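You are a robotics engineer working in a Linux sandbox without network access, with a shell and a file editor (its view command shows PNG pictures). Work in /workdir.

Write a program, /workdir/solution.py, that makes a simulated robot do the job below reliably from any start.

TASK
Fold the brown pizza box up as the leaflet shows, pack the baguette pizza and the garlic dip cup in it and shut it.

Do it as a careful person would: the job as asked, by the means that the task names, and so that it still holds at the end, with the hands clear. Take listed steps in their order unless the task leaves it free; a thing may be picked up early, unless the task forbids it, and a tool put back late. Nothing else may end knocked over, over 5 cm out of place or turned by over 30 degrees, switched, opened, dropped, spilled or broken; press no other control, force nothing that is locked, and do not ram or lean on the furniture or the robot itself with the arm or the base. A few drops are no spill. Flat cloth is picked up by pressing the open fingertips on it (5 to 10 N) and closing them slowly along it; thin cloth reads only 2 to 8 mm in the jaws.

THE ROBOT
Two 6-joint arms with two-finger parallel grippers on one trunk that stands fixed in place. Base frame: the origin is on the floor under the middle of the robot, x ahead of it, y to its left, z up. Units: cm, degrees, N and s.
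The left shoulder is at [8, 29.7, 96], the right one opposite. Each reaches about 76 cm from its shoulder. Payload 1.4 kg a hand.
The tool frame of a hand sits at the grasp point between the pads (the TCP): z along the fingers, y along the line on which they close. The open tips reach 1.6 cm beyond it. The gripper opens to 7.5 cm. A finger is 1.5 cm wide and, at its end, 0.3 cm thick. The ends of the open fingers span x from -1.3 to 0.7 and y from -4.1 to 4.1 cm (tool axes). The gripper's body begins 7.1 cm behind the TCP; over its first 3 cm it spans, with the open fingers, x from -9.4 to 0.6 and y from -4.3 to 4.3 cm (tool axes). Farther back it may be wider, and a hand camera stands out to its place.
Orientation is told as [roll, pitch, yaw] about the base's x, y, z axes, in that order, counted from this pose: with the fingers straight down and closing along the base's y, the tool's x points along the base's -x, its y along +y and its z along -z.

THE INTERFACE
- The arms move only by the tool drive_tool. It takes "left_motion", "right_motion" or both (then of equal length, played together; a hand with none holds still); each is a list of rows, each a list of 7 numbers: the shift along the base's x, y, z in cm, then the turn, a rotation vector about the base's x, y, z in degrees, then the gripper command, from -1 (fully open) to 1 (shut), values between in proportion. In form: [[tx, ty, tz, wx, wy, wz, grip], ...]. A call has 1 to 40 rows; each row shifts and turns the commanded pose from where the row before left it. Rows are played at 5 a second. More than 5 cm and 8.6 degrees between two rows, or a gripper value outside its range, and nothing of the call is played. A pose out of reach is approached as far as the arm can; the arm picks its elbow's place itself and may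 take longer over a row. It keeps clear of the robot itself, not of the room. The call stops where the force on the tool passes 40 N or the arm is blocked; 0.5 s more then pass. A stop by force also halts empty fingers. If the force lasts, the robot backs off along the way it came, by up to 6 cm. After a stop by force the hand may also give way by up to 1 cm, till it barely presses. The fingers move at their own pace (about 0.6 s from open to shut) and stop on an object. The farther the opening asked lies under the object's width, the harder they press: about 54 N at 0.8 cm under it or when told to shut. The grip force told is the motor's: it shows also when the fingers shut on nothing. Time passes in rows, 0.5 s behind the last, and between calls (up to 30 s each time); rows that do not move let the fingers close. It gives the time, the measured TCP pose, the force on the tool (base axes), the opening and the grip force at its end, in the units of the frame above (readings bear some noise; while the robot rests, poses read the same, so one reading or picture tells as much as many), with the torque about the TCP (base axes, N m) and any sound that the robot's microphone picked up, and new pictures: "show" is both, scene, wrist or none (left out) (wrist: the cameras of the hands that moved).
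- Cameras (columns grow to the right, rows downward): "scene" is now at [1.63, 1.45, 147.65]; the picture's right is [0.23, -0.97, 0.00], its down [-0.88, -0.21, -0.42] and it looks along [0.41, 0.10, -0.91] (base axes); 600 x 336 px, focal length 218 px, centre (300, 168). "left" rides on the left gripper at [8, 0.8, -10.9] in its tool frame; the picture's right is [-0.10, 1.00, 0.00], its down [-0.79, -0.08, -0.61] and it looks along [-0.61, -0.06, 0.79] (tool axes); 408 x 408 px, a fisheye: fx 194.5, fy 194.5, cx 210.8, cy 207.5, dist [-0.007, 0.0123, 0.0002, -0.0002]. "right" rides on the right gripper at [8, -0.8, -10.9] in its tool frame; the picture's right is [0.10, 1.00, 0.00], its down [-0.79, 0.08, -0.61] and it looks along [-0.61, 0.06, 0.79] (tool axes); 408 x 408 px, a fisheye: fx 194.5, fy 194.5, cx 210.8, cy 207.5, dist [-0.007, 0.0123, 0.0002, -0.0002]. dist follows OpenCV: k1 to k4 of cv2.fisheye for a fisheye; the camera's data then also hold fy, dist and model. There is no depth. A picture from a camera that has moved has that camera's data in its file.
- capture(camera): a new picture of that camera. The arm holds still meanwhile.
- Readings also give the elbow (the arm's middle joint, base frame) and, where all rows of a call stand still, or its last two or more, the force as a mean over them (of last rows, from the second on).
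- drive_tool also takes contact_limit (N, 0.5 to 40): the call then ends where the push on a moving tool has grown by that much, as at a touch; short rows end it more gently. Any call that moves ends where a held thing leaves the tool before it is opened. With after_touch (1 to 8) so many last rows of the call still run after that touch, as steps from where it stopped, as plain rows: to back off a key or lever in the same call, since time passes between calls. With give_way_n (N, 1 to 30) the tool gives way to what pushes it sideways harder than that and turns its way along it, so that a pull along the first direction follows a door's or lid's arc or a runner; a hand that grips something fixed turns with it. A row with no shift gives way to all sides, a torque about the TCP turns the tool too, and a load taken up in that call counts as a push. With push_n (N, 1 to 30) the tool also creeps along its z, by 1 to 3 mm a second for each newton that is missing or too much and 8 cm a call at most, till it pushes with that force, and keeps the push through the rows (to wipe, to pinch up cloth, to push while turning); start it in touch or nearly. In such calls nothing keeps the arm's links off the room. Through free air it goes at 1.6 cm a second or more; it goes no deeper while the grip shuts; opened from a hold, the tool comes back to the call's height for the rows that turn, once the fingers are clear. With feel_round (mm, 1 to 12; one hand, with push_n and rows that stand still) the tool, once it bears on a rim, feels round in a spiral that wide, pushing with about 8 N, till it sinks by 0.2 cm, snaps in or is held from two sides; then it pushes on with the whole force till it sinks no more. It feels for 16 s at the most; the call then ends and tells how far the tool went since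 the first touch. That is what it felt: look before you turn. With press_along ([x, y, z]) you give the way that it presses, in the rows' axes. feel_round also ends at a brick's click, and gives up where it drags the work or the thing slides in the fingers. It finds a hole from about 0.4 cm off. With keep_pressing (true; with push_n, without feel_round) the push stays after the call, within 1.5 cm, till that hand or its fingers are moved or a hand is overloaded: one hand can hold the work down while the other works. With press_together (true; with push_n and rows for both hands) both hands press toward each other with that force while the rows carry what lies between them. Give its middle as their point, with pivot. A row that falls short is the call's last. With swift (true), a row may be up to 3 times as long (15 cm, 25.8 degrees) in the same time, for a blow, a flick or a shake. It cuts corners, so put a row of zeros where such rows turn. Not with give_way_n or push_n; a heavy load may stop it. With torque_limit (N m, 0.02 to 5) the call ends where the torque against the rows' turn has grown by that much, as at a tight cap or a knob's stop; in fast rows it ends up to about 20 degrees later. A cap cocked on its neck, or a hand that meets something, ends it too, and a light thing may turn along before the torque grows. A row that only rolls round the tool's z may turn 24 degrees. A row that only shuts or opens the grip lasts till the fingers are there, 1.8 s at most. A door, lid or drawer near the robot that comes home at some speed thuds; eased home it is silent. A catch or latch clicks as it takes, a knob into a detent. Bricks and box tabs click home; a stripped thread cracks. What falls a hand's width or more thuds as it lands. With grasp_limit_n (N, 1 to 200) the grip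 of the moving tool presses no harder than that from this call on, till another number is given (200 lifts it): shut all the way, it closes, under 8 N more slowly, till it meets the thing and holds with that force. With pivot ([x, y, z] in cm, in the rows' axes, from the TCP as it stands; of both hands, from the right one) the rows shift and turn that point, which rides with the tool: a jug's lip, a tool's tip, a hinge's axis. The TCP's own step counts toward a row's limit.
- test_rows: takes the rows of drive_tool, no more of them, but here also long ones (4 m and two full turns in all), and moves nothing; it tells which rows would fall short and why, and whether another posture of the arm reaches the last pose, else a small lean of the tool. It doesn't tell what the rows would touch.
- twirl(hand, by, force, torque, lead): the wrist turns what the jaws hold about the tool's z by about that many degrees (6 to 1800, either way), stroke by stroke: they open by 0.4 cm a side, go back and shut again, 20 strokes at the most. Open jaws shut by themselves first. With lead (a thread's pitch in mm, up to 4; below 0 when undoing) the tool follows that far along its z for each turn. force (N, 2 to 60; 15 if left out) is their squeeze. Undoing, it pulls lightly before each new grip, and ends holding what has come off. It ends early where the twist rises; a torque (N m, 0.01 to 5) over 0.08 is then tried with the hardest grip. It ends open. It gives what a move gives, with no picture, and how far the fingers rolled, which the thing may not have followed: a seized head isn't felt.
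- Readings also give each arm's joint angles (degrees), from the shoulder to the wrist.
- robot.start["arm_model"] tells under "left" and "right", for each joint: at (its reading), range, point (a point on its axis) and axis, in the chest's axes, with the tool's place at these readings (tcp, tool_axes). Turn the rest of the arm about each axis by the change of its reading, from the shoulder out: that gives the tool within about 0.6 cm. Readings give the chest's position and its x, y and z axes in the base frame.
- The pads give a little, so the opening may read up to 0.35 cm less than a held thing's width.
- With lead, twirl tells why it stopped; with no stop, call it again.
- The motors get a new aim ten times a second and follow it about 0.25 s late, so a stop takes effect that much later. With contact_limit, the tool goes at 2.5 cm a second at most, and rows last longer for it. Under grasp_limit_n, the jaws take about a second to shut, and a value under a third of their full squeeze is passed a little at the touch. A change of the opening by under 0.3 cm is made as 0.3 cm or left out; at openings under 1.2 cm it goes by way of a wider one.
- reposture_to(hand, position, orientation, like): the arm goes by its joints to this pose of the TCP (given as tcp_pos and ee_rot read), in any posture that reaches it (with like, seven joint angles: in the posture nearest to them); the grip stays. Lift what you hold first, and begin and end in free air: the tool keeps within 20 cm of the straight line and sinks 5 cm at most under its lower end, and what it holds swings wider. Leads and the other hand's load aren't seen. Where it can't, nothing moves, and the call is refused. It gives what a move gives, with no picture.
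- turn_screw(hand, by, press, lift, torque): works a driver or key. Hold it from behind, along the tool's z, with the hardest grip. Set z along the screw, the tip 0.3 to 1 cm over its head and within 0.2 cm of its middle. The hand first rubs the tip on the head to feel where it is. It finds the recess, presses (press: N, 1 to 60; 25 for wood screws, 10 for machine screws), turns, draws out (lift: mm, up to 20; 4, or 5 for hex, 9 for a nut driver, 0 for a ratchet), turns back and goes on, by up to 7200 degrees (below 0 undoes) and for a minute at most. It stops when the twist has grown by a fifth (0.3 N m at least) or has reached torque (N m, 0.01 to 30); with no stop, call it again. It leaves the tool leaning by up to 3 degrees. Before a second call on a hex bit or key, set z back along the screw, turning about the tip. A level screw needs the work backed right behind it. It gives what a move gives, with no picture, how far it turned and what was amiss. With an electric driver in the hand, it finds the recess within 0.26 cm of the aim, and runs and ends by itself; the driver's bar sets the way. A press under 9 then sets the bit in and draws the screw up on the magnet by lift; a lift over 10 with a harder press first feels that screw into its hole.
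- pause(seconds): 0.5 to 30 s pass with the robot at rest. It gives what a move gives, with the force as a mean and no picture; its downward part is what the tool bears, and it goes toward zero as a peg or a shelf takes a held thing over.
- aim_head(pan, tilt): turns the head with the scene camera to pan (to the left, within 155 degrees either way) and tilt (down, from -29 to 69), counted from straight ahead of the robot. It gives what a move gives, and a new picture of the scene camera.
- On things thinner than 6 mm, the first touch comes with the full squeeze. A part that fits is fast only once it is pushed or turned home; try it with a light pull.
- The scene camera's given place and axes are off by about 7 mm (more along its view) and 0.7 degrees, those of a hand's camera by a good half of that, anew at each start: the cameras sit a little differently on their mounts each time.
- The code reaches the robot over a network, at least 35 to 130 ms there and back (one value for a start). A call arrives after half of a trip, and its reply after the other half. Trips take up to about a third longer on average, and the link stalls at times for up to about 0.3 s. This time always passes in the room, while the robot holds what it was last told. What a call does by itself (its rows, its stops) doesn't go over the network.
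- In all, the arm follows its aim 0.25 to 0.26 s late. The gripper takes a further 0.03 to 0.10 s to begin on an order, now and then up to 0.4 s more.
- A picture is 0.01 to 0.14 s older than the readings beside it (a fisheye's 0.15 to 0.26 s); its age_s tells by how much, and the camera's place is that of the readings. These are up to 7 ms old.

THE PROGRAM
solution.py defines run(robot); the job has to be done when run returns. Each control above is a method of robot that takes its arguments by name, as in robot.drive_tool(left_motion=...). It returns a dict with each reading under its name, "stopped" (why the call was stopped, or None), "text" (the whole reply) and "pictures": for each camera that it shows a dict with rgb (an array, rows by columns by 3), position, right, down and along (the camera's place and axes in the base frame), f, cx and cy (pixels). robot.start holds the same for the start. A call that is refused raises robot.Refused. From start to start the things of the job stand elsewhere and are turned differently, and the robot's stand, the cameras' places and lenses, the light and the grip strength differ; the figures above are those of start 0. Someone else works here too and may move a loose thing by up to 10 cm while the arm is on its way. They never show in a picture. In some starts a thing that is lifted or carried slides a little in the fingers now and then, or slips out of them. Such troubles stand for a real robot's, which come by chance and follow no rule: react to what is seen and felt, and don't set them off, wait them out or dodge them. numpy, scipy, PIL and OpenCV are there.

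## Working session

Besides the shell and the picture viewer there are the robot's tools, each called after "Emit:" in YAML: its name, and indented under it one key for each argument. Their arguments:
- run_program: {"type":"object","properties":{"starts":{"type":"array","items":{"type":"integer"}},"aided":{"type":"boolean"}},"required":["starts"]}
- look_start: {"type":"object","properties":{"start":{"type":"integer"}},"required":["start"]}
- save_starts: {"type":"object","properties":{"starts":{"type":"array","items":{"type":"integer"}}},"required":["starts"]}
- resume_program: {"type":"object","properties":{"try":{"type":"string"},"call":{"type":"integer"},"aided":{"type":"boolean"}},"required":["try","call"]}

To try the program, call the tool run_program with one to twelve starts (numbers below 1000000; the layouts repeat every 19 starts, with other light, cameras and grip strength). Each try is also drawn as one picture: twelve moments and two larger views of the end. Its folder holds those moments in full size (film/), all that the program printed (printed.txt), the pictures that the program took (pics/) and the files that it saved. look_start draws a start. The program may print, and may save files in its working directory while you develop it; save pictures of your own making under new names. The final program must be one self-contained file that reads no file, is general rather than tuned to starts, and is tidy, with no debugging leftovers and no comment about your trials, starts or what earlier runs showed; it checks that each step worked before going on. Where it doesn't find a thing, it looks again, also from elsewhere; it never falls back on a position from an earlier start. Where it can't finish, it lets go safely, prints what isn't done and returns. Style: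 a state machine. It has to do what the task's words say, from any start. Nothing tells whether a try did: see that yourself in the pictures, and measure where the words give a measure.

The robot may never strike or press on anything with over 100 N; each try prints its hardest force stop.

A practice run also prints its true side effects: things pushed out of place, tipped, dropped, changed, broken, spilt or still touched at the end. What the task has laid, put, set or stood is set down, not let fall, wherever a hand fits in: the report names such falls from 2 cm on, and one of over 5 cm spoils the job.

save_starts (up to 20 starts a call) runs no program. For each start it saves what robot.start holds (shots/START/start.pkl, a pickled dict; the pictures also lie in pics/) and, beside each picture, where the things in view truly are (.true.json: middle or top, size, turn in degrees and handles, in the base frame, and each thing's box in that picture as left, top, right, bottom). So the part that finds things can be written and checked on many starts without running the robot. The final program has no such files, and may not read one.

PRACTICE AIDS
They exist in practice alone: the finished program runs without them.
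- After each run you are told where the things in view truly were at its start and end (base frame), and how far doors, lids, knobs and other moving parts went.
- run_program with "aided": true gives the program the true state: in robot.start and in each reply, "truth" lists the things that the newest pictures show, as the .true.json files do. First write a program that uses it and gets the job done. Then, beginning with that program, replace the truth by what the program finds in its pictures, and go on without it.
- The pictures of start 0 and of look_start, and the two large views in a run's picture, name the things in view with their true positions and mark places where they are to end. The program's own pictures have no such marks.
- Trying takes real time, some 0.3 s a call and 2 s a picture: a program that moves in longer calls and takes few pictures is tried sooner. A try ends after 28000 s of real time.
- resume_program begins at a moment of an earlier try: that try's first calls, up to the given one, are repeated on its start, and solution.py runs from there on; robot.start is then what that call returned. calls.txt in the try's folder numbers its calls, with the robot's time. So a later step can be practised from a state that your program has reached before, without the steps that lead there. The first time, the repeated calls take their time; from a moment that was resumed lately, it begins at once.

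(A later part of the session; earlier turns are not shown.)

```bash
cd /workdir; cat src/m_work.py src/i_front.py
```

```text
# ---------------------------------------------------------------- working by sight

def slanted(azimuth, slant):
    return np.array([sin(slant) * cos(azimuth), sin(slant) * sin(azimuth), -cos(slant)])


class Worker:
    """The skills that the steps of the job share: looking, holding, sliding the box and carrying food."""

    def __init__(self, robot):
        self.body, self.scene = Body(robot), Scene()
        self.sight, self.mover = Sight(self.body, self.scene), Mover(self.body, self.scene)
        self.holding = {}

    # Looking

    def look(self, camera):
        shot = self.sight.shoot(camera)
        return shot if self.sight.observe(shot) else None

    def view(self, hands, target, distance, sights, yaws=range(-90, 91, 30)):
        """Takes a hand to where it sees the target along one of the sights, each given with its cost."""
        options = [Option(hand, view, cost + self.mover.way(hand, view.pose) / 60 + abs(yaw - np.mean(yaws)) / 400)
                   for sight, cost in sights for yaw in yaws for view in [Viewpoint(target, distance, sight, yaw)]
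                   for hand in hands if hand not in self.mover.busy and view.pose[2, 3] > self.scene.table + 5]
        option = self.mover.choose(options, self.scene.obstacles() + [0, 0, 0, 1.5])
        if option:
            self.mover.travel(option.hand, option.move.pose, OPEN)
        return option

    def inspect(self, *names, within=2., hands=HANDS):
        """Measures folds, from other places too if one picture leaves them in doubt."""
        used = []
        for _ in range(2 + len(names)):
            name = max(names, key=self.sight.spread)
            if self.sight.spread(name) < within:
                return
            target = place(self.scene.box @ panel_frames(self.scene.angles)[name], SCATTER[name].mean(0))
            sights = [-Z] + [slanted(azimuth, slant) for azimuth in range(0, 360, 45) for slant in (20, 40)]
            marks = np.array([self.sight.telling(target - 23 * sight, name) for sight in sights])
            costs = 1 - marks / marks.max() + [sum(np.linalg.norm(sight - s) < .4 for n, s in used if n == name) / 2 for sight in sights]
            option = self.view(hands, target, 23, list(zip(sights, costs)))
            if option is None:
                break
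            used.append((name, option.move.pose[:3, :3] @ turn(Y, -10)[:, 2]))
            self.look(option.hand)
        if max(map(self.sight.spread, names)) > 2 * within:
            self.sight.may_bend(20, **{name: 1})
            raise Setback('cannot see how the %s stands' % name)

    def approach(self, option):
        """Goes to hover over the box and takes its bearings from there; tells whether the box is still in its place."""
        before, hand, goal = self.scene.box, option.hand, option.move.hover()
        self.mover.make_way(option)
        self.mover.travel(hand, goal.pose, goal.width)
        if not self.look(hand) and not self.look('scene'):
            raise Setback('the box is not where it was')
        shift, spin = apart(before, self.scene.box)
        return shift < 1.5 and spin < 4

    def spot_food(self, shot):
        """Notes the food that a picture of the whole bench shows in a new place."""
        scene, eye = self.scene, self.sight.camera(shot)[:3, 3]
        for name in set(FOOD) - (scene.packed & set(scene.food)):
            known = scene.food.get(name)
            pose = find_food(self.sight, shot, name, scene.table + CARD * (name in scene.packed))
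            if pose is None or known is not None and behind(shot.hiding, eye, place(pose, FOOD[name].balls[:, :3]), 1.5).any():
                continue
            if known is None or cdist(Layout.spine(name, known), Layout.spine(name, pose)).min(1).max() > 2:
                scene.food[name] = pose

    def find_closely(self, name):
        """Measures a food from above with a hand's camera."""
        for attempt in range(3):
            if attempt or name not in self.scene.food:
                self.scene.food.pop(name, None)
                for hand in HANDS:
                    self.mover.park(hand)
                self.body.aim_head(*HEAD_VIEWS[attempt])
                self.spot_food(self.sight.shoot('scene'))
            if name in self.scene.food:
                spot = self.scene.food[name][:3, 3]
                sights = [(-Z, 0)] + [(slanted(azimuth, slant), slant / 80) for azimuth in range(-90, 91, 45) for slant in (20, 40)]
                option = self.view(HANDS, spot, 25, sights)
                if option and self.see_food(option.hand, name) is not None:
                    return self.scene.food[name]
        raise Setback('the %s is not in sight' % name)

    def see_food(self, hand, name, held=False):
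        """Looks for a food round its last known pose."""
        scene, shot = self.scene, self.sight.shoot(hand)
        self.sight.observe(shot, span=0)
        near = scene.food[name]
        inside = abs((inverse(scene.box) @ near)[:2, 3]).max() < 9
        pose = find_food(self.sight, shot, name, near[2, 3] if held else scene.table + CARD * inside, near)
        if pose is not None:
            ray = unit(pose[:3, 3] - self.sight.camera(shot)[:3, 3])
            away = unit(ray * [1, 1, 0])
            farther = (pose - near)[:3, 3] @ away
            if abs(farther) < 2:  # a flat view tells the distance badly
                pose[:3, 3] -= farther * max(1 - (ray[2] / .6) ** 2, 0) * away
            scene.food[name] = pose
        return pose

    # Holding the box

    def own_side(self, hand):
        """The ways from the box to this hand's end of it and to its shoulder."""
        box = self.scene.box
        return [(1 if hand == 'left' else -1) * box[:3, 1], unit((SHOULDER[hand] - box[:3, 3]) * [1, 1, 0])]

    def plan_hold(self, hand, spots, force, avoid, least, leans=(20, 35), without=()):
        """A way to hold the box down at one of the spots that keeps off the spheres `avoid`."""
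        presses = [(Press(self.scene.box, R, spot, force), cost + .1 * k)
                   for k, spot in enumerate(spots) for R, cost in free_axes(self.own_side(hand), leans)]
        options = [Option(hand, press, cost + max(3 - room, 0) / 2) for press, cost in presses
                   for room in [gap(taken_by(hand, press.landing()[-1]), avoid)] if room > .8]
        return self.mover.choose(options, self.scene.obstacles(without), least=least)

    def hold(self, option):
        """Puts a hand on the box; tells whether the box was still in its place for that."""
        hand, press = option.hand, option.move
        if not self.approach(option):
            return False
        press.box, self.holding[hand] = self.scene.box, press
        self.mover.busy.add(hand)
        self.body.move(hand, press.hover(), press.landing()[0], speed=2.5)
        if not self.body.move(hand, *press.landing()[1:], speed=.7, wait=1):
            raise Setback('the %s hand cannot hold the box down' % hand)
        if self.body.pose(hand)[2, 3] < press.goal().pose[2, 3] - 1.5:
            raise Setback('the %s hand has slipped off the box' % hand)
        return True

    def set_up(self, planner):
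        """Plans a move with a hold, puts the one hand on the box and the other over its place; gives the move's option."""
        for _ in range(4):
            option, hold = self.planned(planner)
            if self.hold(hold) and self.approach(option):
                return option
            self.let_go()
        raise Setback('the box does not stay in its place')

    def let_go(self, hands=HANDS):
        for hand in filter(self.holding.get, hands):
            self.body.move(hand, *self.holding.pop(hand).leaving())
            self.mover.busy.discard(hand)

    # Placing the box

    def plan_slide(self, station):
        scene = self.scene
        aboard = np.vstack([scene.box_balls(), scene.food_balls(scene.loose())])
        spots = [(u, v) for u in (0, 3, -3, 5.5, -5.5) for v in (4, 0, -3, -5.5, 6)] if scene.packed else [(0, 4), (0, 0), (3, 4), (-3, 4)]
        slides = [(Slide(scene.box, station, (u, v), yaw, roll, spread), abs(roll) / 60 + abs(v - 4) / 30 + abs(u) / 15 + (OPEN - spread) / 5)
                  for u, v in spots for yaw in range(-120, 121, 30) for roll in (0, 15, -15, 30) for spread in (OPEN, 3.5)]
        options = [Option(hand, slide, cost) for slide, cost in slides if gap(hand_at(slide.goal(0)), aboard) > .4 for hand in HANDS]
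        return self.mover.choose(options, np.vstack([scene.food_balls(scene.packed), scene.clutter]))

    @staticmethod
    def near_enough(box, station, slack=1.):
        shift, spin = apart(box, station)
        return shift < 1.2 * slack and spin < 3.5 * slack

    def slide(self, station):
        """Draws the box to a station, after taking the food out of its way."""
        for _ in range(4):
            shift, spin = apart(self.scene.box, station)
            self.clear(station)
            if self.near_enough(self.scene.box, station):
                return
            option = self.plan_slide(station) or self.plan_slide(between(self.scene.box, station, .5))
            if option is None:
                raise Setback('cannot slide the box')
            hand, slide = option.hand, option.move
            if not self.approach(option):
                continue
            slide.start = self.scene.box @ slide.grip
            self.body.move(hand, slide.landing()[0], speed=2.5)
            if self.body.move(hand, *slide.landing()[1:], speed=.7, wait=1):
                self.body.move(hand, *slide.drawing(), speed=1, spin=2, wait=2)
            self.body.move(hand, *slide.leaving(), wait=1)
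            self.sight.box_may_move(1 + shift / 10, 2 + spin / 5, slide.box_at(1))
            if not self.look('scene') and not self.look(hand):
                raise Setback('lost sight of the box')
            self.look(hand)

    def stations(self, count=180):
        """Places for the box, the nearest to its present one first."""
        here = self.scene.box
        return Layout(self.scene).stations(np.r_[here[:2, 3], atan(here[1, 0], here[0, 0])], count)

    def tend_bench(self):
        """Makes room again if somebody has moved the box or the food."""
        self.spot_food(self.sight.shoot('scene'))
        layout = Layout(self.scene)
        if layout.in_the_way(self.scene.box, 1.5) or layout.borne(self.scene.box) < -.5:
            for station in self.stations()[:1]:
                self.slide(station)

    def station_for(self, planner, least, count):
        """One of the `count` nearest places at which the planner finds a move with that ease."""
        here = self.scene.box
        try:
            for self.scene.box in self.stations(count)[::count // 60]:
                if not self.near_enough(here, self.scene.box, 1.4) and planner(least):
                    return self.scene.box
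            return None
        finally:
            self.scene.box = here

    def planned(self, planner):
        """The planner's choice; if the arms cannot do it here, the box is first slid to where they can."""
        self.tend_bench()
        for _ in range(3):
            plan = planner(0.)
            if plan:
                return plan
            station = self.station_for(planner, .35, 180)
            station = self.station_for(planner, .05, 600) if station is None else station
            if station is None:
                break
            self.slide(station)
        raise Setback('the arms cannot reach for the next move')

    # Carrying food

    def clear(self, station):
        """Sets aside the food that is in the way of the work at this station."""
        for _ in range(4):
            for name in Layout(self.scene).in_the_way(station):
                self.find_closely(name)
            moves = Layout(self.scene).clearing(station)[1]
            if not moves:
                return
            self.bring(*moves[0])

    def plan_carry(self, name, places):
        """The best way to take a food to one of the places, each given with its cost."""
        scene, start = self.scene, self.scene.food[name]
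        snug = np.vstack([scene.box_balls(), scene.food_balls([name])])
        ends = [(end, cost + apart(start, end)[1] / 400) for pose, cost in places[:12] + places[12::len(places) // 12 + 1]
                for yaw in range(0, 360, 180 if name == 'baguette' else 30) for end in [pose @ frame(turn(Z, yaw), 0 * Z)]]
        options = [Option(hand, Carry(name, start, end, grasp), cost + extra) for hand in HANDS for grasp, cost in grasps(name)
                   if self.mover.ease(hand, [Goal(start @ grasp, OPEN)], scene.clutter, 0, snug) > 0 for end, extra in ends]
        return self.mover.choose(options, scene.clutter, snug)

    def bring(self, name, places):
        """Carries a food to one of the places or, if no one grip does for that, nearer."""
        option = self.plan_carry(name, places) or self.plan_carry(name, Layout(self.scene).nearer(name))
        if option is None:
            raise Setback('no way to carry the ' + name)
        self.mover.make_way(option)
        self.pick(option.hand, name, option.move)
        self.put(option.hand, name, option.move)

    def pick(self, hand, name, carry):
        self.mover.travel(hand, carry.hover().pose, OPEN)
        seen = self.see_food(hand, name)
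        if seen is None or apart(carry.start, seen)[0] > 2 or apart(carry.start, seen)[1] > 12:
            raise Setback('the %s has been moved' % name)
        carry.start = seen
        self.body.move(hand, carry.hover(), carry.at(seen, OPEN, 2.5))
        if not self.body.move(hand, carry.taking(), speed=.8, wait=1):
            raise Setback('the fingers do not get round the ' + name)
        self.body.move(hand, Goal(width=carry.food.grip), wait=9, grasp_limit_n=5)
        self.check_held(hand, name)

    def put(self, hand, name, carry):
        scene, body, grasp, squeeze = self.scene, self.body, carry.grasp, self.body.squeeze(hand)
        del scene.food[name]
        for end in (carry.end, carry.end, carry.end, carry.start, carry.start):  # at worst, back to where it lay
            carry = Carry(name, body.pose(hand) @ inverse(carry.grasp), end, carry.grasp)
            arrived = body.move(hand, *carry.carrying(scene.obstacles()), speed=1.5, spin=6, wait=2)
            self.check_held(hand, name)
            if body.squeeze(hand) < .6 * squeeze:  # it has slid down, and must not be pressed on to the floor
                carry.grasp = lifted(grasp, 1.2)
            if arrived:
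                break
        scene.food[name] = held = body.pose(hand) @ inverse(carry.grasp)
        seen = self.see_food(hand, name, held=True)  # it may have slid along the fingers
        if seen is not None and apart(held, seen)[0] < 4:
            carry.grasp = inverse(seen) @ body.pose(hand)
        body.move(hand, carry.at(carry.end, lift=held[2, 3] - carry.end[2, 3]), carry.setting(), speed=.8, wait=2)
        body.move(hand, *carry.leaving(), wait=1)
        scene.food[name] = carry.end
        self.see_food(hand, name)

    def check_held(self, hand, name):
        if self.body.squeeze(hand) < 1.2 or self.body.width(hand) > FOOD[name].width + .3:
            self.body.move(hand, Goal(width=OPEN), wait=4)
            raise Setback('the %s is not in the fingers' % name)

    # Leaving off

    def withdraw(self):
        """Lifts both hands off the work and takes them out of the way."""
        self.let_go()
        for hand in HANDS:
            pose = self.body.pose(hand)
            if pose[2, 3] < self.scene.table + 10:
                self.body.move(hand, Goal(lifted(pose, self.scene.table + 10 - pose[2, 3])), wait=2)
        for hand in HANDS * 2:  # one may be in the other's way at first
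            with suppress(Setback):
                self.mover.park(hand)


# ---------------------------------------------------------------- the front wall

class Roll:
    """One hand raises the front wall and rolls the inner wall over it.

    Shut fingers slip under the inner wall's lifted edge and sweep it up. The jaws then open, so
    that one finger backs the front wall while the other turns the inner wall down against it.
    """
    RAISED = 16.  # from this angle on, a finger gets behind the front wall itself

    def __init__(self, scene, u, roll):
        self.box, self.u, self.roll = scene.box, u, roll
        self.front, self.over = scene.angles['front'], max(scene.angles['top'] + scene.angles['inner'], 38)
        self.flat = self.front < self.RAISED

    def goal(self, tip, lean, width=0., force=(0, 0), opening=None):
        """The inner fingertip at (v, z) = `tip`, the hand leaning outwards."""
        R = grip_axes(self.box[:3, 1], -lean, self.roll)
        at = place(self.box, [self.u, *tip])
        return Goal(frame(R, at - R[:, 1] * width / 2 - TIP * R[:, 2]), width if opening is None else opening,
                    self.box[:3, :3] @ [0, *force], at)

    @staticmethod
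    def on_inner_wall(front, over, off, radius=2.2):
        """A point `off` outside the inner wall, and the way to push there."""
        top = min(.78 * over, 90)
        point = np.array([-9.55, CARD / 2])
        for length, bend in ((4.32, front), (.68, front + top), (radius, front + over)):
            point = point + length * np.array([-cos(bend), sin(bend)])
        push = np.array([sin(front + over), cos(front + over)])
        return point - off * push, push

    def turned(self, pose, width):
        """How far the inner wall is turned over if the inner fingertip rests on it."""
        tip, overs = place(inverse(self.box) @ pose, [0, width / 2, TIP])[1:], np.arange(10., 185, 2)
        behind = [(tip - point) @ push for point, push in (self.on_inner_wall(91, over, .25) for over in overs)]
        return overs[np.argmin(np.abs(behind))]

    def backing(self, front, clear=0., push=0.):
        """The outer fingertip is `clear` off the front wall, and the inner one over the inner wall."""
        ray, normal = np.array([-cos(front), sin(front)]), np.array([sin(front), cos(front)])
        return self.goal([-9.55, CARD / 2] + 3 * ray - (clear + CARD / 2) * normal + 6 * cos(45), 45, 6., push * normal)

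    def hover(self):
        return self.goal((-20.2, 7), 45) if self.flat else Goal(lifted(self.backing(90, 6).pose, 3), 6.)

    def landing(self):
        if self.flat:
            return [self.goal((-20.2, 1.3), 45), self.goal((-19.8, .3), 45), self.goal((-17.7, .3), 45, force=(2, 0))]
        return [Goal(frame(np.eye(3), -away * self.box[:3, 1]) @ self.backing(self.front, .3).pose, 6.) for away in (3, 0)]

    def raising(self):
        if not self.flat:
            return [self.backing(front, push=5) for front in np.linspace(self.front, 91, 6)]
        goals = []
        for front in np.linspace(5, 90, 9):
            tip, push = self.on_inner_wall(front, self.over, .3 + max(0, 45 - front) / 40, np.interp(front, [5, 50], [2.8, 2.6]))
            goals.append(self.goal(tip, 45, np.interp(front, [25, 70], [0, 4.8]), 4 * push))
        return goals

    def turning(self, over, force):
        lean = np.interp(over, [45, 90, 135, 160], [44, 26, 6, 0])
        tip, push = self.on_inner_wall(91, over, .25, 2.9)
        width = max((tip[0] + 9.85) / cos(lean), np.interp(over, [45, 70, 100], [4.8, 4.4, 0]))
        held = np.clip((over - 70) / 30, 0, 1)
        return self.goal(tip, lean, width, (force * push[0] * (1 - held) + 3 * held, force * push[1]), width - .6 * (over > 125))

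    def pinching(self, press=0., opening=0.):
        """The jaws hold the doubled wall low down."""
        return self.goal((-8.72 + opening / 2, 1.3), 0, .98 + opening, (0, -press), opening=.98 + opening if opening else 0.)

    def leaving(self):
        """The jaws open wide, or an unlocked wall would spring open and wedge between them."""
        return [self.pinching()] + [self.goal((-8.2, 1.6), 0, width) for width in (2, 4, 6, OPEN, OPEN)] + [self.goal((-7.5, 9), 0, OPEN)]

    def outline(self):
        return [self.hover(), self.landing()[-1], self.raising()[-1], *[self.turning(over, 14) for over in (60, 100, 140, 175)], self.pinching(10)]


class RidgePress(Press):
    """The middle of the shut fingertips bears on the inner corner of the doubled wall's top."""

    def __init__(self, box, R, u, shift, force):
        super().__init__(box, R, (u, -8.9 + shift, 4.9), -force * Z)
        self.edge = np.zeros(3)

    def hover(self):
        return tip_goal(self.R, place(self.box, self.spot) - 3.5 * self.R[:, 2])
```

```bash
cd /workdir; cat src/n_folder.py src/p_job.py
```

```text
# ---------------------------------------------------------------- the steps of the folding

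ROLLS = (0, -15, 15, -28, 28)


class Folder(Worker):
    """Plans and carries out each kind of fold."""

    def __init__(self, robot):
        super().__init__(robot)
        self.misses = Counter()  # strokes that left their flap as it was
        self.front_raised = False

    def bend_of(self, name):
        return sum(self.scene.angles[panel] for panel in FLAPS[name].panels)

    def plan_stroke(self, name, goal, least):
        flap, bend = FLAPS[name], self.bend_of(name)
        needed = .6 if bend > 65 and goal < 100 else 1
        rolls = ROLLS[:1] if bend < 4.5 and len(flap.panels) == 1 else ROLLS  # only a level fingertip catches a flat edge
        strokes = [(Stroke(self.scene.box, flap, bend, goal, along, roll, flip, needed * effort), 3 * (1 - effort) + abs(roll) / 70 + abs(along) / 25)
                   for flip in (1, -1) for roll in rolls for along in (0, -flap.spread, flap.spread) for effort in (1, .92)]
        options = [Option(hand, stroke, cost + self.mover.way(hand, stroke.hover().pose) / 150 + .4 * self.misses[name, hand, stroke.choices[:3]])
                   for stroke, cost in strokes for hand in HANDS]
        return self.mover.choose(options, self.scene.obstacles(flap.panels + (EARS if name.startswith('side') else ())), least=least)

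    def stroke(self, name, goal):
        """One stroke towards the overbend `goal`; gives the bend that it aimed at."""
        flap, body = FLAPS[name], self.body
        option = self.planned(lambda least: self.plan_stroke(name, goal, least))
        if not self.approach(option):
            return 0
        hand, stroke = option.hand, Stroke(self.scene.box, flap, option.move.bend, goal, *option.move.choices)
        body.move(hand, stroke.hover(), stroke.landing()[0], speed=2.5)
        down = body.move(hand, *stroke.landing()[1:], speed=.6, wait=1)
        stroke.anchor(body.pose(hand), body.width(hand))
        if down and body.move(hand, *stroke.taking(), speed=.6, wait=4, grasp_limit_n=8):
            if stroke.bend < 30 and body.squeeze(hand) > 4:
                stroke.feel(body.pose(hand), body.width(hand))
            body.move(hand, *stroke.bending(), speed=1.3, spin=3.5, wait=25 if stroke.end > 135 else 3, grasp_limit_n=stroke.squeeze)
        body.move(hand, *stroke.leaving(), wait=1)
        self.sight.box_may_move(.3, 1)
        self.sight.expect(max(stroke.gain() / 2, 5), **{flap.panels[-1]: stroke.bend + .8 * stroke.gain()})
        for ear in EARS if name.startswith('side') and stroke.end > 100 else ():
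            self.sight.may_bend(3 * (ear[-1] == name[-1]), **{ear: 1})
        self.inspect(flap.panels[-1], hands=[hand])
        self.misses[name, hand, stroke.choices[:3]] += self.bend_of(name) < stroke.bend + .3 * stroke.gain()
        return stroke.end

    def crease(self, name, wanted, goal):
        """Strokes a flap until it stays bent by `wanted`; `goal` is the overbend that should do it."""
        for _ in range(14):
            self.inspect(FLAPS[name].panels[-1])
            before = self.bend_of(name)
            if before >= wanted:
                return
            if self.stroke(name, goal) >= goal and self.bend_of(name) > min(before + 2, wanted - 8):
                goal = min(goal + (wanted + 2 - self.bend_of(name)) / .58, 168)
        raise Setback('the %s does not stay bent' % name)

    def straighten(self, side):
        """Brings a side upright again that the work on its ears has pushed out."""
        for least in (84, 81, 79):
            self.inspect(side)
            if self.bend_of(side) < least:
                self.stroke(side, 92)

    # The ears

    def plan_ear(self, ear, end, least):
        scene, hand = self.scene, 'left' if ear[0] == 'b' else 'right'
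        side, (away, home) = 'side' + ear[-1], self.own_side(hand)
        out = (1 if ear[-1] == '+' else -1) * scene.box[:3, 0]
        axes = [(R, cost + .3 * (R[:, 2] @ away > -.1)) for R, cost in free_axes([away, unit(away + out), out, home], (10, 20, 30))]
        room = scene.obstacles((ear, side)), scene.box_balls(set(PANELS) - {side}), least
        first = self.mover.choose([Option(hand, sweep, cost + 2 * sweep.tipping())
                                   for R, cost in axes for sweep in [EarSweep(scene, ear, 85, R, R)]], *room)
        if first is None:
            return None
        R0 = first.move.R0
        turns = [np.degrees(Rotation.from_matrix(R @ R0.T).magnitude()) for R, _ in axes]
        whole = self.mover.choose([Option(hand, sweep, cost / 2 + by / 200 + sweep.touch(end)[3] / 3)
                                   for (R, cost), by in zip(axes, turns) if by < 110 for sweep in [EarSweep(scene, ear, end, R0, R)]], *room)
        spots = [(0, v if hand == 'right' else -v, CARD) for v in (4, 7)]
        hold = whole and self.plan_hold(other(hand), spots, -20 * Z, swept(whole), least)
        return hold and (whole, hold)

    def sweep_ear(self, ear, wanted, end):
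        scene, body, sight, side = self.scene, self.body, self.sight, 'side' + ear[-1]
        for _ in range(5):
            self.inspect(ear, side, within=3)
            if scene.angles[ear] >= wanted:
                return
            if scene.angles[side] < 72:
                self.straighten(side)
            hand, planned, _ = self.set_up(lambda least: self.plan_ear(ear, end, least))
            sweep = EarSweep(scene, ear, end, planned.R0, planned.R1)
            if body.move(hand, *sweep.starting(), speed=1.2):
                body.move(hand, *sweep.ending(), speed=1.2, wait=10)
            body.move(hand, *sweep.leaving(), wait=1)
            sight.box_may_move(.3, 1.5)
            sight.may_bend(5, **{side: 1})
            sight.expect(28, **{ear: 58})
            self.let_go()
            self.inspect(ear, side, within=3)
            if scene.angles[ear] > 50:
                end = min(end + (wanted + 4 - scene.angles[ear]) / .58, 172)
        raise Setback('an ear does not stay in')

    # The front wall

    def plan_ridge(self, avoid, least, shift=0., force=30.):
        """A press of the left hand on the front wall's top that keeps off the spheres `avoid`."""
        u, v = self.scene.box[:3, :2].T
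        options = [Option('left', RidgePress(self.scene.box, R, along, shift, force), 2 * cost + (1 + R[:, 0] @ v))
                   for along in (7, 5) for R, cost in free_axes([v, unit(v + u)], (10, 20, 30)) if R[:, 0] @ v < -.7]
        return self.mover.choose(options, np.vstack([self.scene.obstacles(FRONT), avoid]), least=least)

    def plan_roll(self, least):
        scene = self.scene
        for u in (-5, -3):
            roll = self.mover.choose([Option('right', Roll(scene, u, roll), abs(roll + 20) / 70) for roll in (0, -15, -22, -28)],
                                     scene.obstacles(FRONT), least=least)
            hold = roll and self.plan_hold('left', [(u / 2, 4, CARD), (u / 2, 7, CARD)], -26 * Z - 4 * scene.box[:3, 1], swept(roll), least)
            if hold and self.plan_ridge(taken_by('right', roll.move.pinching()) + [0, 0, 0, 1.8], least):
                return roll, hold
        return None

    def roll_over(self):
        """Raises the front wall and turns the inner wall down; the right hand is left holding the two together."""
        body = self.body
        hand, roll, _ = self.set_up(self.plan_roll)
        roll.box, self.front_raised = self.scene.box, True
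        body.move(hand, roll.hover(), roll.landing()[0])
        body.move(hand, *roll.landing()[1:], speed=.7, wait=2)
        body.move(hand, *roll.raising(), speed=1, spin=3, wait=1)
        over, stalls = roll.over, 0
        while over < 140 and stalls < 5:
            goals = [roll.turning(o, min(o / 10, 8) + 3.5 * stalls) for o in np.linspace(over, over + 22, 3)[1:]]
            body.move(hand, *goals, speed=.8, spin=3, wait=2, grasp_limit_n=20)
            over, before = roll.turned(body.pose(hand), body.width(hand)), over
            stalls += over < before + 5
        if over > 115:
            self.pinch_wall(hand, roll)
        self.holding[hand] = roll
        self.mover.busy.add(hand)
        self.sight.box_may_move(.4, 1.5)
        if not .5 < body.width(hand) < 1.5:
            self.let_go([hand])
            raise Setback('the inner wall does not roll over')
        self.let_go(['left'])
        self.sight.expect(1.5, **{'front': 89.5, 'top': 78, 'inner': 102, 'fear+': 90, 'fear-': 90, 'side+': 89, 'side-': 89})

    def pinch_wall(self, hand, roll):
        """Shuts the jaws on the two walls: hard if the tabs scrape along the floor, but in the end so lightly that they can sink."""
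        body = self.body
        body.move(hand, roll.turning(158, 4), roll.turning(172, 0), roll.pinching(opening=.5), speed=.8, spin=3, wait=2)
        for squeeze in (14, 22, 30, 36, 42):
            body.move(hand, roll.pinching(-4 * (squeeze > 20)), wait=6, grasp_limit_n=squeeze)
            if body.width(hand) < 1.15:
                break
        if body.squeeze(hand) > 17:
            body.move(hand, roll.pinching(opening=.4), wait=3)
        body.move(hand, roll.pinching(8), wait=6, grasp_limit_n=14)

    def press_tabs(self):
        """Presses on the wall's top until both tabs have clicked into their slots."""
        for shift, force in ((0, 25), (0, 31), (.35, 31), (-.35, 31), (0, 34), (.7, 31), (-.7, 31)):
            press = self.body.clicks < 2 and self.plan_ridge(NOTHING, -.5, shift, force)
            if press:
                with suppress(Setback):
                    if self.hold(press):
                        self.body.pause(1 if self.body.clicks > 1 else 6)
                self.let_go(['left'])
        if self.body.clicks < 2:
            raise Setback('the tabs do not click')

    def find_front(self):
        """Measures the front wall after it has been let go unlocked."""
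        self.sight.expect(22, front=45, inner=55)
        self.sight.expect(2, top=35)
        for ear in FRONT[3:]:
            self.sight.may_bend(6, **{ear: 1})
        self.inspect('front', 'inner', within=4)

    # The back wall

    def plan_lid(self, least):
        scene, lift = self.scene, None
        obstacles = scene.obstacles(LID)
        if scene.opened() < LidPush.LOWEST:
            lift = self.mover.choose([Option('left', LidLift(scene, top, roll, flip), abs(roll) / 100 + (80 - top) / 30)
                                      for top in (80, 70, 60) for roll in (*ROLLS, 38, -38) for flip in (1, -1)], obstacles, least=least)
            if lift is None:
                return None
        push = self.mover.choose([Option('left', LidPush(scene, 106, u, rolls, 1), cost + abs(u) / 20)
                                  for u in (0, 3, -3) for rolls, cost in LidPush.ROLLS], obstacles, least=least)
        hold = push and self.plan_hold('right', [(0, -2, CARD), (3, -2, CARD), (0, -4, CARD), (3, -4.5, CARD)], -20 * Z,
                                       np.vstack([scene.lid_balls(90, 100, 110), swept(lift or push), swept(push)]), least, (20, 35, 45))
        return hold and self.plan_shut(least) and (lift or push, hold)

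    def lift_lid(self):
        """Bends the back wall and the lid up past upright; they then stay raised at a slant."""
        scene, body, sight = self.scene, self.body, self.sight
        for _ in range(5):
            hand, move, _ = self.set_up(self.plan_lid)
            move.box = scene.box
            if isinstance(move, LidLift):
                body.move(hand, move.hover(), move.goal(0, 4.), speed=1.5, wait=1)
                body.move(hand, move.goal(0, 0.), wait=6, grasp_limit_n=20)
                body.move(hand, *move.lifting(), spin=5, wait=8)
                body.move(hand, *move.lowering(), spin=5, wait=1)
                body.move(hand, *move.leaving())
                sight.expect(3, back=14, lid=5)
            else:
                body.move(hand, *move.pushing(), spin=5, wait=15)
                body.move(hand, *move.leaving(38), speed=3, wait=1)
                sight.expect(3, back=28, lid=7)
            sight.box_may_move(.3, 1.5)
            sight.may_bend(8, back=1, lid=.2)
            sight.may_bend(3, flap=1)
            self.let_go()
            self.inspect('back', 'lid', within=3)
            if isinstance(move, LidPush) and scene.opened() > LidShut.LOWEST:
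                return
        raise Setback('the lid does not stay up')

    # Shutting

    def plan_shut(self, least):
        scene = self.scene
        for u in (3.5, -3.5):
            shut = self.mover.choose([Option('left', LidShut(scene, u, rolls, 1), cost) for rolls, cost in LidPush.ROLLS],
                                     np.vstack([scene.food_balls(), scene.clutter]), least=least)
            hold = shut and self.plan_hold('right', [(-2.1 * u, -9., 4.65)], -12 * Z,
                                           np.vstack([scene.lid_balls(130, 145, 160), swept(shut)]), least, (40, 50, 58), FRONT)
            if hold:
                return shut, hold
        return None

    def shut_lid(self):
        body = self.body
        hand, shut, _ = self.set_up(self.plan_shut)
        shut.box = self.scene.box
        body.move(hand, *shut.pushing(), spin=5, wait=3)
        body.move(hand, *shut.reaching(), speed=1, spin=4, wait=1, grasp_limit_n=12)
        body.move(hand, *shut.bending(), speed=1, spin=4, wait=2)
        body.move(hand, *shut.entering(), speed=1, spin=4, wait=2)
        self.let_go()
        body.move(hand, *shut.closing(), speed=.6, spin=4, wait=45)
        body.move(hand, shut.pressing(0), shut.pressing(0, 1.5), speed=.4)
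        body.move(hand, shut.pressing(0, 6), wait=1)
        self.sight.box_may_move(.7, 3)
        self.sight.expect(2, back=89, lid=90, flap=86)
        self.sight.may_bend(20, lid=1, back=.2)

    # Packing

    def inside(self, name):
        """Tells whether the food lies on the box's floor, clear of the walls."""
        spine = place(inverse(self.scene.box), np.c_[Layout.spine(name, self.scene.food[name]), np.zeros(5)])
        return abs(spine[:, :2] - [0, .2]).max() + FOOD[name].width / 2 < 8.3

    def berths(self, name):
        """Places in the box for a food, each with its cost. The baguette has most room aslant, off the middle."""
        if name == 'baguette':
            spots = [(*(side * np.clip(room, 0, 3) * [1 if yaw > 90 else -1, 1]), yaw, .8 * max(-room.min(), 0))
                     for yaw in (0, 22, 45, 68, 90, 112, 135, 158) for side in (1, -1)
                     for room in [4.4 - 4.9 * abs(np.array([cos(yaw), sin(yaw)]))]]
        else:
            taken = place(inverse(self.scene.box), np.c_[Layout.spine('baguette', self.scene.food['baguette']), np.zeros(5)])
            spots = [(u, v, 0, max(7.8 - room, 0) / 3 + np.hypot(u, v) / 20) for u in np.linspace(-4.3, 4.3, 5) for v in np.linspace(-4.3, 4.3, 5)
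                     for room in [cdist([(u, v + .4)], taken[:, :2]).min()] if room > 6.1]
        return [(self.scene.box @ frame(turn(Z, yaw), [u, v + .4, CARD]), cost) for u, v, yaw, cost in sorted(spots, key=lambda spot: spot[3])]


# ---------------------------------------------------------------- the job

HOME = np.array([40., 15, 2])  # x, y and yaw of the box where both arms reach all its folds
HEAD_VIEWS = ((10, 58), (-10, 55), (28, 52))
STEPS = ('survey', 'make_room', 'raise_sides', 'fold_ears', 'roll_front', 'crease_lid', 'raise_back', 'pack', 'shut')
MOST_SETBACKS = 7  # in one step


class Job(Folder):
    """The state machine. Each state does what is still missing of its step, checks it, and names the next state."""

    def work(self, state=STEPS[0]):
        setbacks = Counter()
        while state != 'done':
            if state in STEPS:
                self.step = state
            try:
                state = getattr(self, state)()
            except (Setback, self.body.robot.Refused) as trouble:
                print('%s: %s' % (self.step, trouble))
                setbacks[self.step] += 1
                if setbacks[self.step] > MOST_SETBACKS:
                    break
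                state = 'recover'
        self.withdraw()
        print('The box is folded, packed and shut.' if state == 'done' else 'Not done: ' + ', '.join(STEPS[STEPS.index(self.step):]))

    def recover(self):
        """Clears the view, finds the box and the food again, and goes back to the step that was broken off."""
        self.withdraw()
        self.sight.box_may_move(1, 3)
        for pan, tilt in HEAD_VIEWS:
            self.body.aim_head(pan, tilt)
            shot = self.sight.shoot('scene')
            if self.sight.observe(shot) or self.sight.find(shot):
                self.spot_food(shot)
                break
        return self.step

    def survey(self):
        for hand in HANDS:
            self.mover.park(hand)
        for pan, tilt in HEAD_VIEWS:
            self.body.aim_head(pan, tilt)
            shot = self.sight.shoot('scene')
            if self.sight.find(shot):
                break
        else:
            raise Setback('the box is not in sight')
        self.spot_food(shot)
        map_bench(self.sight, shot)
        for hand, v in zip(HANDS, (10, -2)):
            for azimuth, slant, yaw in ((0, 10, 0), (45, 25, 50), (-45, 25, -50), (180, 15, 0)):
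                sights = [(slanted(azimuth, slant), 0)] + [(slanted(a, s), .2 + s / 200) for a in (-40, 0, 40) for s in (20, 40)]
                if self.view([hand], place(self.scene.box, [0, v, 0]), 28, sights, (yaw - 25, yaw, yaw + 25)):
                    self.look(hand)
            self.mover.park(hand)
        shot = self.look('scene')
        if shot is None:
            raise Setback('the box is not in sight')
        self.spot_food(shot)
        map_bench(self.sight, shot)
        return 'make_room'

    def make_room(self):
        for name in set(FOOD) - set(self.scene.food):
            self.find_closely(name)
        stations = Layout(self.scene).stations(HOME)
        if not stations:
            raise Setback('there is no room to work in')
        self.slide(stations[0])
        return 'raise_sides'

    def raise_sides(self):
        for name in ('side+', 'side-'):
            self.crease(name, 84.5, 152)
        return 'fold_ears'

    def fold_ears(self):
        for ear in EARS:
            self.sweep_ear(ear, *((70, 143) if ear[0] == 'f' else (76, 150)))
        for name in ('side+', 'side-'):
            self.straighten(name)
        return 'roll_front'

    def roll_front(self):
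        if self.front_raised:
            self.find_front()
        if self.scene.angles['front'] < Roll.RAISED:
            self.crease('inner', 13, 60)
        self.roll_over()
        self.press_tabs()
        self.let_go()
        self.sight.lock(**dict(zip(FRONT + ('side+', 'side-'), (89.4, 86, 93, 89.5, 89.5, 89, 89))))
        return 'crease_lid'

    def crease_lid(self):
        for name in ('wing+', 'wing-'):
            self.crease(name, 86, 154)
        self.crease('flap', 61, 122)
        return 'raise_back'

    def raise_back(self):
        self.lift_lid()
        return 'pack'

    def pack(self):
        for _ in range(7):
            for name in FOOD:
                self.find_closely(name)
                if not self.inside(name):
                    self.scene.packed.discard(name)
                    self.bring(name, self.berths(name))
                    break
                self.scene.packed.add(name)
            else:
                return 'shut'
        raise Setback('the food does not lie well in the box')

    def shut(self):
        for _ in range(4):
            self.inspect('lid', 'back', within=2.5)
            if self.scene.opened() > 175:
                return 'done'
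            self.shut_lid()
        raise Setback('the lid does not stay shut')


def run(robot):
    Job(robot).work()
```

```bash
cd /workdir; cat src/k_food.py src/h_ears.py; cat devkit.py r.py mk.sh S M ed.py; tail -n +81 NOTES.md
```

```text
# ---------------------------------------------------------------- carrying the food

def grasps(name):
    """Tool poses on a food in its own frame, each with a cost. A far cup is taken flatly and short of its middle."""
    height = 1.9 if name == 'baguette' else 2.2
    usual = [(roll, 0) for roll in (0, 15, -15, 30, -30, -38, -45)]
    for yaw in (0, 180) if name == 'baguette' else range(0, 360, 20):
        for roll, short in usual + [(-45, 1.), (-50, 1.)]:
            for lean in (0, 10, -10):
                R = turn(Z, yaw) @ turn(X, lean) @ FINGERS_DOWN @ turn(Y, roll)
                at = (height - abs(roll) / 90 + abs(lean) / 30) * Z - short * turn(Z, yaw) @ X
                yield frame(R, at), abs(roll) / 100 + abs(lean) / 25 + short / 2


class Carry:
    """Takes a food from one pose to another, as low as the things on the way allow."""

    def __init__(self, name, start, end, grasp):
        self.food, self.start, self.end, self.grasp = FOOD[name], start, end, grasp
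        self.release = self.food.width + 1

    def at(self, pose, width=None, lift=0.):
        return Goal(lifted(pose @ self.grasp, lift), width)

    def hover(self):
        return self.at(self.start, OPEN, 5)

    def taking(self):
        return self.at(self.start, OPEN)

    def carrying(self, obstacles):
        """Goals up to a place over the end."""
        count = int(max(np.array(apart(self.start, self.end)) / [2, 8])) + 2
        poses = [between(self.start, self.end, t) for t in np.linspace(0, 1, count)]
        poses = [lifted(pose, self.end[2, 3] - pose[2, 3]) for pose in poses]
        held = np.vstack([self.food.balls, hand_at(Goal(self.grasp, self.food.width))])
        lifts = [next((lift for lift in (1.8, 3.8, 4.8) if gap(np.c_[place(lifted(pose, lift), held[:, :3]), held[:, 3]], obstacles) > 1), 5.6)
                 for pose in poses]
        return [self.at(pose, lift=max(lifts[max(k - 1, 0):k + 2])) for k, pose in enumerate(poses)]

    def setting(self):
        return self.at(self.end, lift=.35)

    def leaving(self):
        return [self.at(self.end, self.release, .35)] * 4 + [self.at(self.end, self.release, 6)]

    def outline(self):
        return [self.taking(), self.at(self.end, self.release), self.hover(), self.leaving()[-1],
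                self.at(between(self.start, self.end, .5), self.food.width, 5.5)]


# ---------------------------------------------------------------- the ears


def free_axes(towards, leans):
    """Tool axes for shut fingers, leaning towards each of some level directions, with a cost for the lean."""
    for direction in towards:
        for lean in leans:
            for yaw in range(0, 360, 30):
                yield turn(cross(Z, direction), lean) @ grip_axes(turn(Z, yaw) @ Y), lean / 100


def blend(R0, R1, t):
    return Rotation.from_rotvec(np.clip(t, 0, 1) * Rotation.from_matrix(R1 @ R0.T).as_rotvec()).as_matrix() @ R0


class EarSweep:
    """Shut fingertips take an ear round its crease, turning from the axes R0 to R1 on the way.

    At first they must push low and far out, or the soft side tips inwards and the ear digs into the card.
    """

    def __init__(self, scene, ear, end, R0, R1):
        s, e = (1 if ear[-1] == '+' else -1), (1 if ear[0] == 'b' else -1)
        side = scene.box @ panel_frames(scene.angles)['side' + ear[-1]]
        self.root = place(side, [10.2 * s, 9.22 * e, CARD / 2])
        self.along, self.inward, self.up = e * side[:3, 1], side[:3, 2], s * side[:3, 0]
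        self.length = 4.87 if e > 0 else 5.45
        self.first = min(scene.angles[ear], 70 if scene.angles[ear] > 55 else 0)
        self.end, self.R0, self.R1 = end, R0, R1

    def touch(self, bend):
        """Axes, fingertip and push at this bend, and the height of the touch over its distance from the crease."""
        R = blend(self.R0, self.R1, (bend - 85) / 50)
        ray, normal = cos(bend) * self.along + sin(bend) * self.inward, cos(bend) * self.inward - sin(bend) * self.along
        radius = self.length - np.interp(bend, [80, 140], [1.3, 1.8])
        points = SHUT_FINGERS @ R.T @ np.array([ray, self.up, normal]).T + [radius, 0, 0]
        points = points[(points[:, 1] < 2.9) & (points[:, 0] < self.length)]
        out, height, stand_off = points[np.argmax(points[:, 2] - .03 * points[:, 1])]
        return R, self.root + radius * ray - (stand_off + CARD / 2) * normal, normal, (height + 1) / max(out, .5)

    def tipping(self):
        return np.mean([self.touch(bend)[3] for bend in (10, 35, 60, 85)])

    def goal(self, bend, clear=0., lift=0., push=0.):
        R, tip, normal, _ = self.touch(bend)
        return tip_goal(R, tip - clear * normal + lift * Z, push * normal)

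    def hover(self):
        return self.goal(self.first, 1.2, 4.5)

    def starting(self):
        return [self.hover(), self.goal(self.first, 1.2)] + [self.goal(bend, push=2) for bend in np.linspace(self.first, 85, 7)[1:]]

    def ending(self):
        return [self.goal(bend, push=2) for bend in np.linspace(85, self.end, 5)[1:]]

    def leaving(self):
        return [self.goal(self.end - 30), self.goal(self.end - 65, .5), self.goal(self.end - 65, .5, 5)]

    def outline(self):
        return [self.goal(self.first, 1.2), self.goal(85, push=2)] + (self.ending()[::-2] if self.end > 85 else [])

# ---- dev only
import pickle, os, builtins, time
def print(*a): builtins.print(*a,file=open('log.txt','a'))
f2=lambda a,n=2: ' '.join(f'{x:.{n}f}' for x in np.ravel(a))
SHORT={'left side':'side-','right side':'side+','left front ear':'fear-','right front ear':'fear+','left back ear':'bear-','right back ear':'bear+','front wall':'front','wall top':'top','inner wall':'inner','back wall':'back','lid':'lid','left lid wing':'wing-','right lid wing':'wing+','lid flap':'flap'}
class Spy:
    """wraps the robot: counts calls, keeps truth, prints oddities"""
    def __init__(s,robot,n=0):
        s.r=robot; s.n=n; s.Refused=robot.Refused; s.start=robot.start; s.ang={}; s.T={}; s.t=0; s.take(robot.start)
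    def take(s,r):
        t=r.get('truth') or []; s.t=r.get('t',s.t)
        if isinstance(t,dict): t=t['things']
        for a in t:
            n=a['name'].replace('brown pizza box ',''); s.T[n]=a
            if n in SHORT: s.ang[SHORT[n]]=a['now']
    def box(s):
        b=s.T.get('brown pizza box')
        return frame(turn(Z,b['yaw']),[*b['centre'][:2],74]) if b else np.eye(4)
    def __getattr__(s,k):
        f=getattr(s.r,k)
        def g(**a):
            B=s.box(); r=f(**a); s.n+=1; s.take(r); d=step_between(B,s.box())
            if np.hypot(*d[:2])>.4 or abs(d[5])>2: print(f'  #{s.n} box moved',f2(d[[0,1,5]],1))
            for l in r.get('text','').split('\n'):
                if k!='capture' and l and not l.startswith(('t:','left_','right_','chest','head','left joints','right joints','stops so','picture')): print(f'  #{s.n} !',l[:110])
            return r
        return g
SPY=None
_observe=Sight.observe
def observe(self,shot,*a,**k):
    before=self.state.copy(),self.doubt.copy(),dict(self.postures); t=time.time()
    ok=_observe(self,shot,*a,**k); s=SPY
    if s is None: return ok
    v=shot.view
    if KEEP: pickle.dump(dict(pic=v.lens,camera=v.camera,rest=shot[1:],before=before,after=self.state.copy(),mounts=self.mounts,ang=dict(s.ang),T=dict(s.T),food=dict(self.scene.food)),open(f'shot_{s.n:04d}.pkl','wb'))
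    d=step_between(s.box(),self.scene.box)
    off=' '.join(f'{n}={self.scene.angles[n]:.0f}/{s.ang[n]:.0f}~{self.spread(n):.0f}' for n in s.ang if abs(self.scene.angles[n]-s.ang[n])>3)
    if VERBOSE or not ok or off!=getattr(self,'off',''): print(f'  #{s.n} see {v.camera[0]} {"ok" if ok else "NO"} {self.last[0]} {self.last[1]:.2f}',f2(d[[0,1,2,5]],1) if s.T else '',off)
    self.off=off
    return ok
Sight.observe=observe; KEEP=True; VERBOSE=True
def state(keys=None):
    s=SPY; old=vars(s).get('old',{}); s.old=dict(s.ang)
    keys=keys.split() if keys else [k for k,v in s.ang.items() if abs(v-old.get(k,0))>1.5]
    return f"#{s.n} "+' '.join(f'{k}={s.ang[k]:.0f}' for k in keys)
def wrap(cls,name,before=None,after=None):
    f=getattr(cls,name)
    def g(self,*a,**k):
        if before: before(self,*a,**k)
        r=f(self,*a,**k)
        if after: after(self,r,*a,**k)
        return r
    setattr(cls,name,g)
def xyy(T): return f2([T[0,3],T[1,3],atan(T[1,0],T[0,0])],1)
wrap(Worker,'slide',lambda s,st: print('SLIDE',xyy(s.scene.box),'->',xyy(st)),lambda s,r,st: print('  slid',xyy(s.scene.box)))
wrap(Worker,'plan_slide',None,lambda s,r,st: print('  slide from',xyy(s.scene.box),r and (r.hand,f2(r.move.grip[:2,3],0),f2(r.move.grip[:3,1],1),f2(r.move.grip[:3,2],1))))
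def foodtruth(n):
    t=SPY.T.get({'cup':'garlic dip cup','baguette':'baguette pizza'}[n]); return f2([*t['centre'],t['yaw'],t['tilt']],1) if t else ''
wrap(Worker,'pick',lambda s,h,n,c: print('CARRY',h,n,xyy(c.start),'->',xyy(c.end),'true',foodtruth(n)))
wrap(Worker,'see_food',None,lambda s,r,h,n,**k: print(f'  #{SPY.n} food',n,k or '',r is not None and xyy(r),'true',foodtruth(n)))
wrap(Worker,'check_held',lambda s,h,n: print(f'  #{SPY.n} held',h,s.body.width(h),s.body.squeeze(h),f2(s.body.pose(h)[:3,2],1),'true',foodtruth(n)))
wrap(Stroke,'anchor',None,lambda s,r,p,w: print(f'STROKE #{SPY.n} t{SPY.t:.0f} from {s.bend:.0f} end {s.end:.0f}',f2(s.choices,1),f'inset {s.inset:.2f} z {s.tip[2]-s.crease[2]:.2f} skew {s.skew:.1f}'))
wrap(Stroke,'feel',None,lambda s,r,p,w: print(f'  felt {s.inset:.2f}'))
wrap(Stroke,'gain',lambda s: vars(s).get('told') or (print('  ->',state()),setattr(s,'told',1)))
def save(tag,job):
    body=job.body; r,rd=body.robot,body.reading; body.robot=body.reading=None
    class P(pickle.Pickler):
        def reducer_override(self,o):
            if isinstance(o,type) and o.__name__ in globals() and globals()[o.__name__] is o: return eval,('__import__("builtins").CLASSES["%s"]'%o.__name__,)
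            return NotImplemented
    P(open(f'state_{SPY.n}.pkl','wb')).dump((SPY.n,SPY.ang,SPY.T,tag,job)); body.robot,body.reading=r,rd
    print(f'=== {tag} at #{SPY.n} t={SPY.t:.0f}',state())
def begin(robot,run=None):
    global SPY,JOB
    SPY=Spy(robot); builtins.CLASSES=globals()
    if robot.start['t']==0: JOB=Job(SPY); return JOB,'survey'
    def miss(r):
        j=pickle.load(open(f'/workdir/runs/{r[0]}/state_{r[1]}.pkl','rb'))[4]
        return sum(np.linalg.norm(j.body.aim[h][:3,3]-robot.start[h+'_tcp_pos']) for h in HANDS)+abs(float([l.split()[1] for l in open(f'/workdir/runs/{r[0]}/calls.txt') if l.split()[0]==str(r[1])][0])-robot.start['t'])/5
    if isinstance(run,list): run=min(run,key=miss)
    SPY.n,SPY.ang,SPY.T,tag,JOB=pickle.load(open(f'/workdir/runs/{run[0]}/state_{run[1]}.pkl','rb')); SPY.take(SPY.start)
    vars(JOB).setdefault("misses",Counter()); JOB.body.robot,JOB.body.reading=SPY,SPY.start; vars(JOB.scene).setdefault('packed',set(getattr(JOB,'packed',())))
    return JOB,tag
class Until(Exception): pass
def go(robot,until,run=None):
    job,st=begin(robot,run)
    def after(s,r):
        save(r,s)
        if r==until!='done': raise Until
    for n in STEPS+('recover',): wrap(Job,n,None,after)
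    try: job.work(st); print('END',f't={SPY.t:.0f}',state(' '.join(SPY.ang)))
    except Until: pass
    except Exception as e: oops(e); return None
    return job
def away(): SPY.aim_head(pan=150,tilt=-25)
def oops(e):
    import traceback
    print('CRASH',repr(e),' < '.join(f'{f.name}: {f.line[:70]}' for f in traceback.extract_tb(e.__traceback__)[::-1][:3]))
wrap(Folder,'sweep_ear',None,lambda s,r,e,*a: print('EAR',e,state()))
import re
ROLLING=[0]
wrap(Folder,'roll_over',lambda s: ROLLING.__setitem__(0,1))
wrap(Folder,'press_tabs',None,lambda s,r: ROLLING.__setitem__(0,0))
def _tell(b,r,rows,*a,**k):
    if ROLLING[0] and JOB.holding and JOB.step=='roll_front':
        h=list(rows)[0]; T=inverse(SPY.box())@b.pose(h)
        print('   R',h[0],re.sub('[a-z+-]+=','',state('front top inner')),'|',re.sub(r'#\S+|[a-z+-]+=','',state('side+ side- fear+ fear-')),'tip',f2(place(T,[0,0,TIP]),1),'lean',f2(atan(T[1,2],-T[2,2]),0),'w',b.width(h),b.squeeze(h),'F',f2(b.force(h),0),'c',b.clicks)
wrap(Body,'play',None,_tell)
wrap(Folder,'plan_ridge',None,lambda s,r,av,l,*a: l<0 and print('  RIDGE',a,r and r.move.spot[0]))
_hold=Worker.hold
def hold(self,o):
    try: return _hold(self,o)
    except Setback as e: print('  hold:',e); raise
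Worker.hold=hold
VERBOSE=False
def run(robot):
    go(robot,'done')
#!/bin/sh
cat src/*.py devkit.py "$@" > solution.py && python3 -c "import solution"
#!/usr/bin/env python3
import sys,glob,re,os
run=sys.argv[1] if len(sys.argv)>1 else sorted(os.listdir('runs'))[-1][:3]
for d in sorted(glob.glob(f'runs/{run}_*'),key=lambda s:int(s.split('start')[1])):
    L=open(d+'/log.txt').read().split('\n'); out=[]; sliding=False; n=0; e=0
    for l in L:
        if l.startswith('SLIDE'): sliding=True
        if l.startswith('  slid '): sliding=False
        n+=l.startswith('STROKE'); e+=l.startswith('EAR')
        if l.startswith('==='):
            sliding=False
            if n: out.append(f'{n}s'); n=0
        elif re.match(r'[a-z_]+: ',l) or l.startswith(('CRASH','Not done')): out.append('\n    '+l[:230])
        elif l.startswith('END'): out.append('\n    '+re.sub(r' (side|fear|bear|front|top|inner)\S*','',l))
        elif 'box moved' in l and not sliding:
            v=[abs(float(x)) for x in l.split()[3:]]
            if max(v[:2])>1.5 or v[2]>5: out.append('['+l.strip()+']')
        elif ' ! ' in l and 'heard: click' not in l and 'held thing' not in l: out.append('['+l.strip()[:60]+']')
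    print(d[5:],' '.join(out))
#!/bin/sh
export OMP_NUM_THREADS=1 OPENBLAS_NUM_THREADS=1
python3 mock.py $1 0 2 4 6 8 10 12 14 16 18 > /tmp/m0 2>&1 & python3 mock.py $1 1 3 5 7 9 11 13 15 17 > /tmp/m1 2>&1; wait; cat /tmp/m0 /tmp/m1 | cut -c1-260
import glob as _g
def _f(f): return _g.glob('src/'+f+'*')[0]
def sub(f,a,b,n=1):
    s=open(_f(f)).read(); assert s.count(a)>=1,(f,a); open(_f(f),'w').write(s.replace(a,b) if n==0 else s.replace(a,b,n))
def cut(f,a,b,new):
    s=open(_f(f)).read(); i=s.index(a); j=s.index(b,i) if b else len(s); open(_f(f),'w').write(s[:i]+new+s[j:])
```

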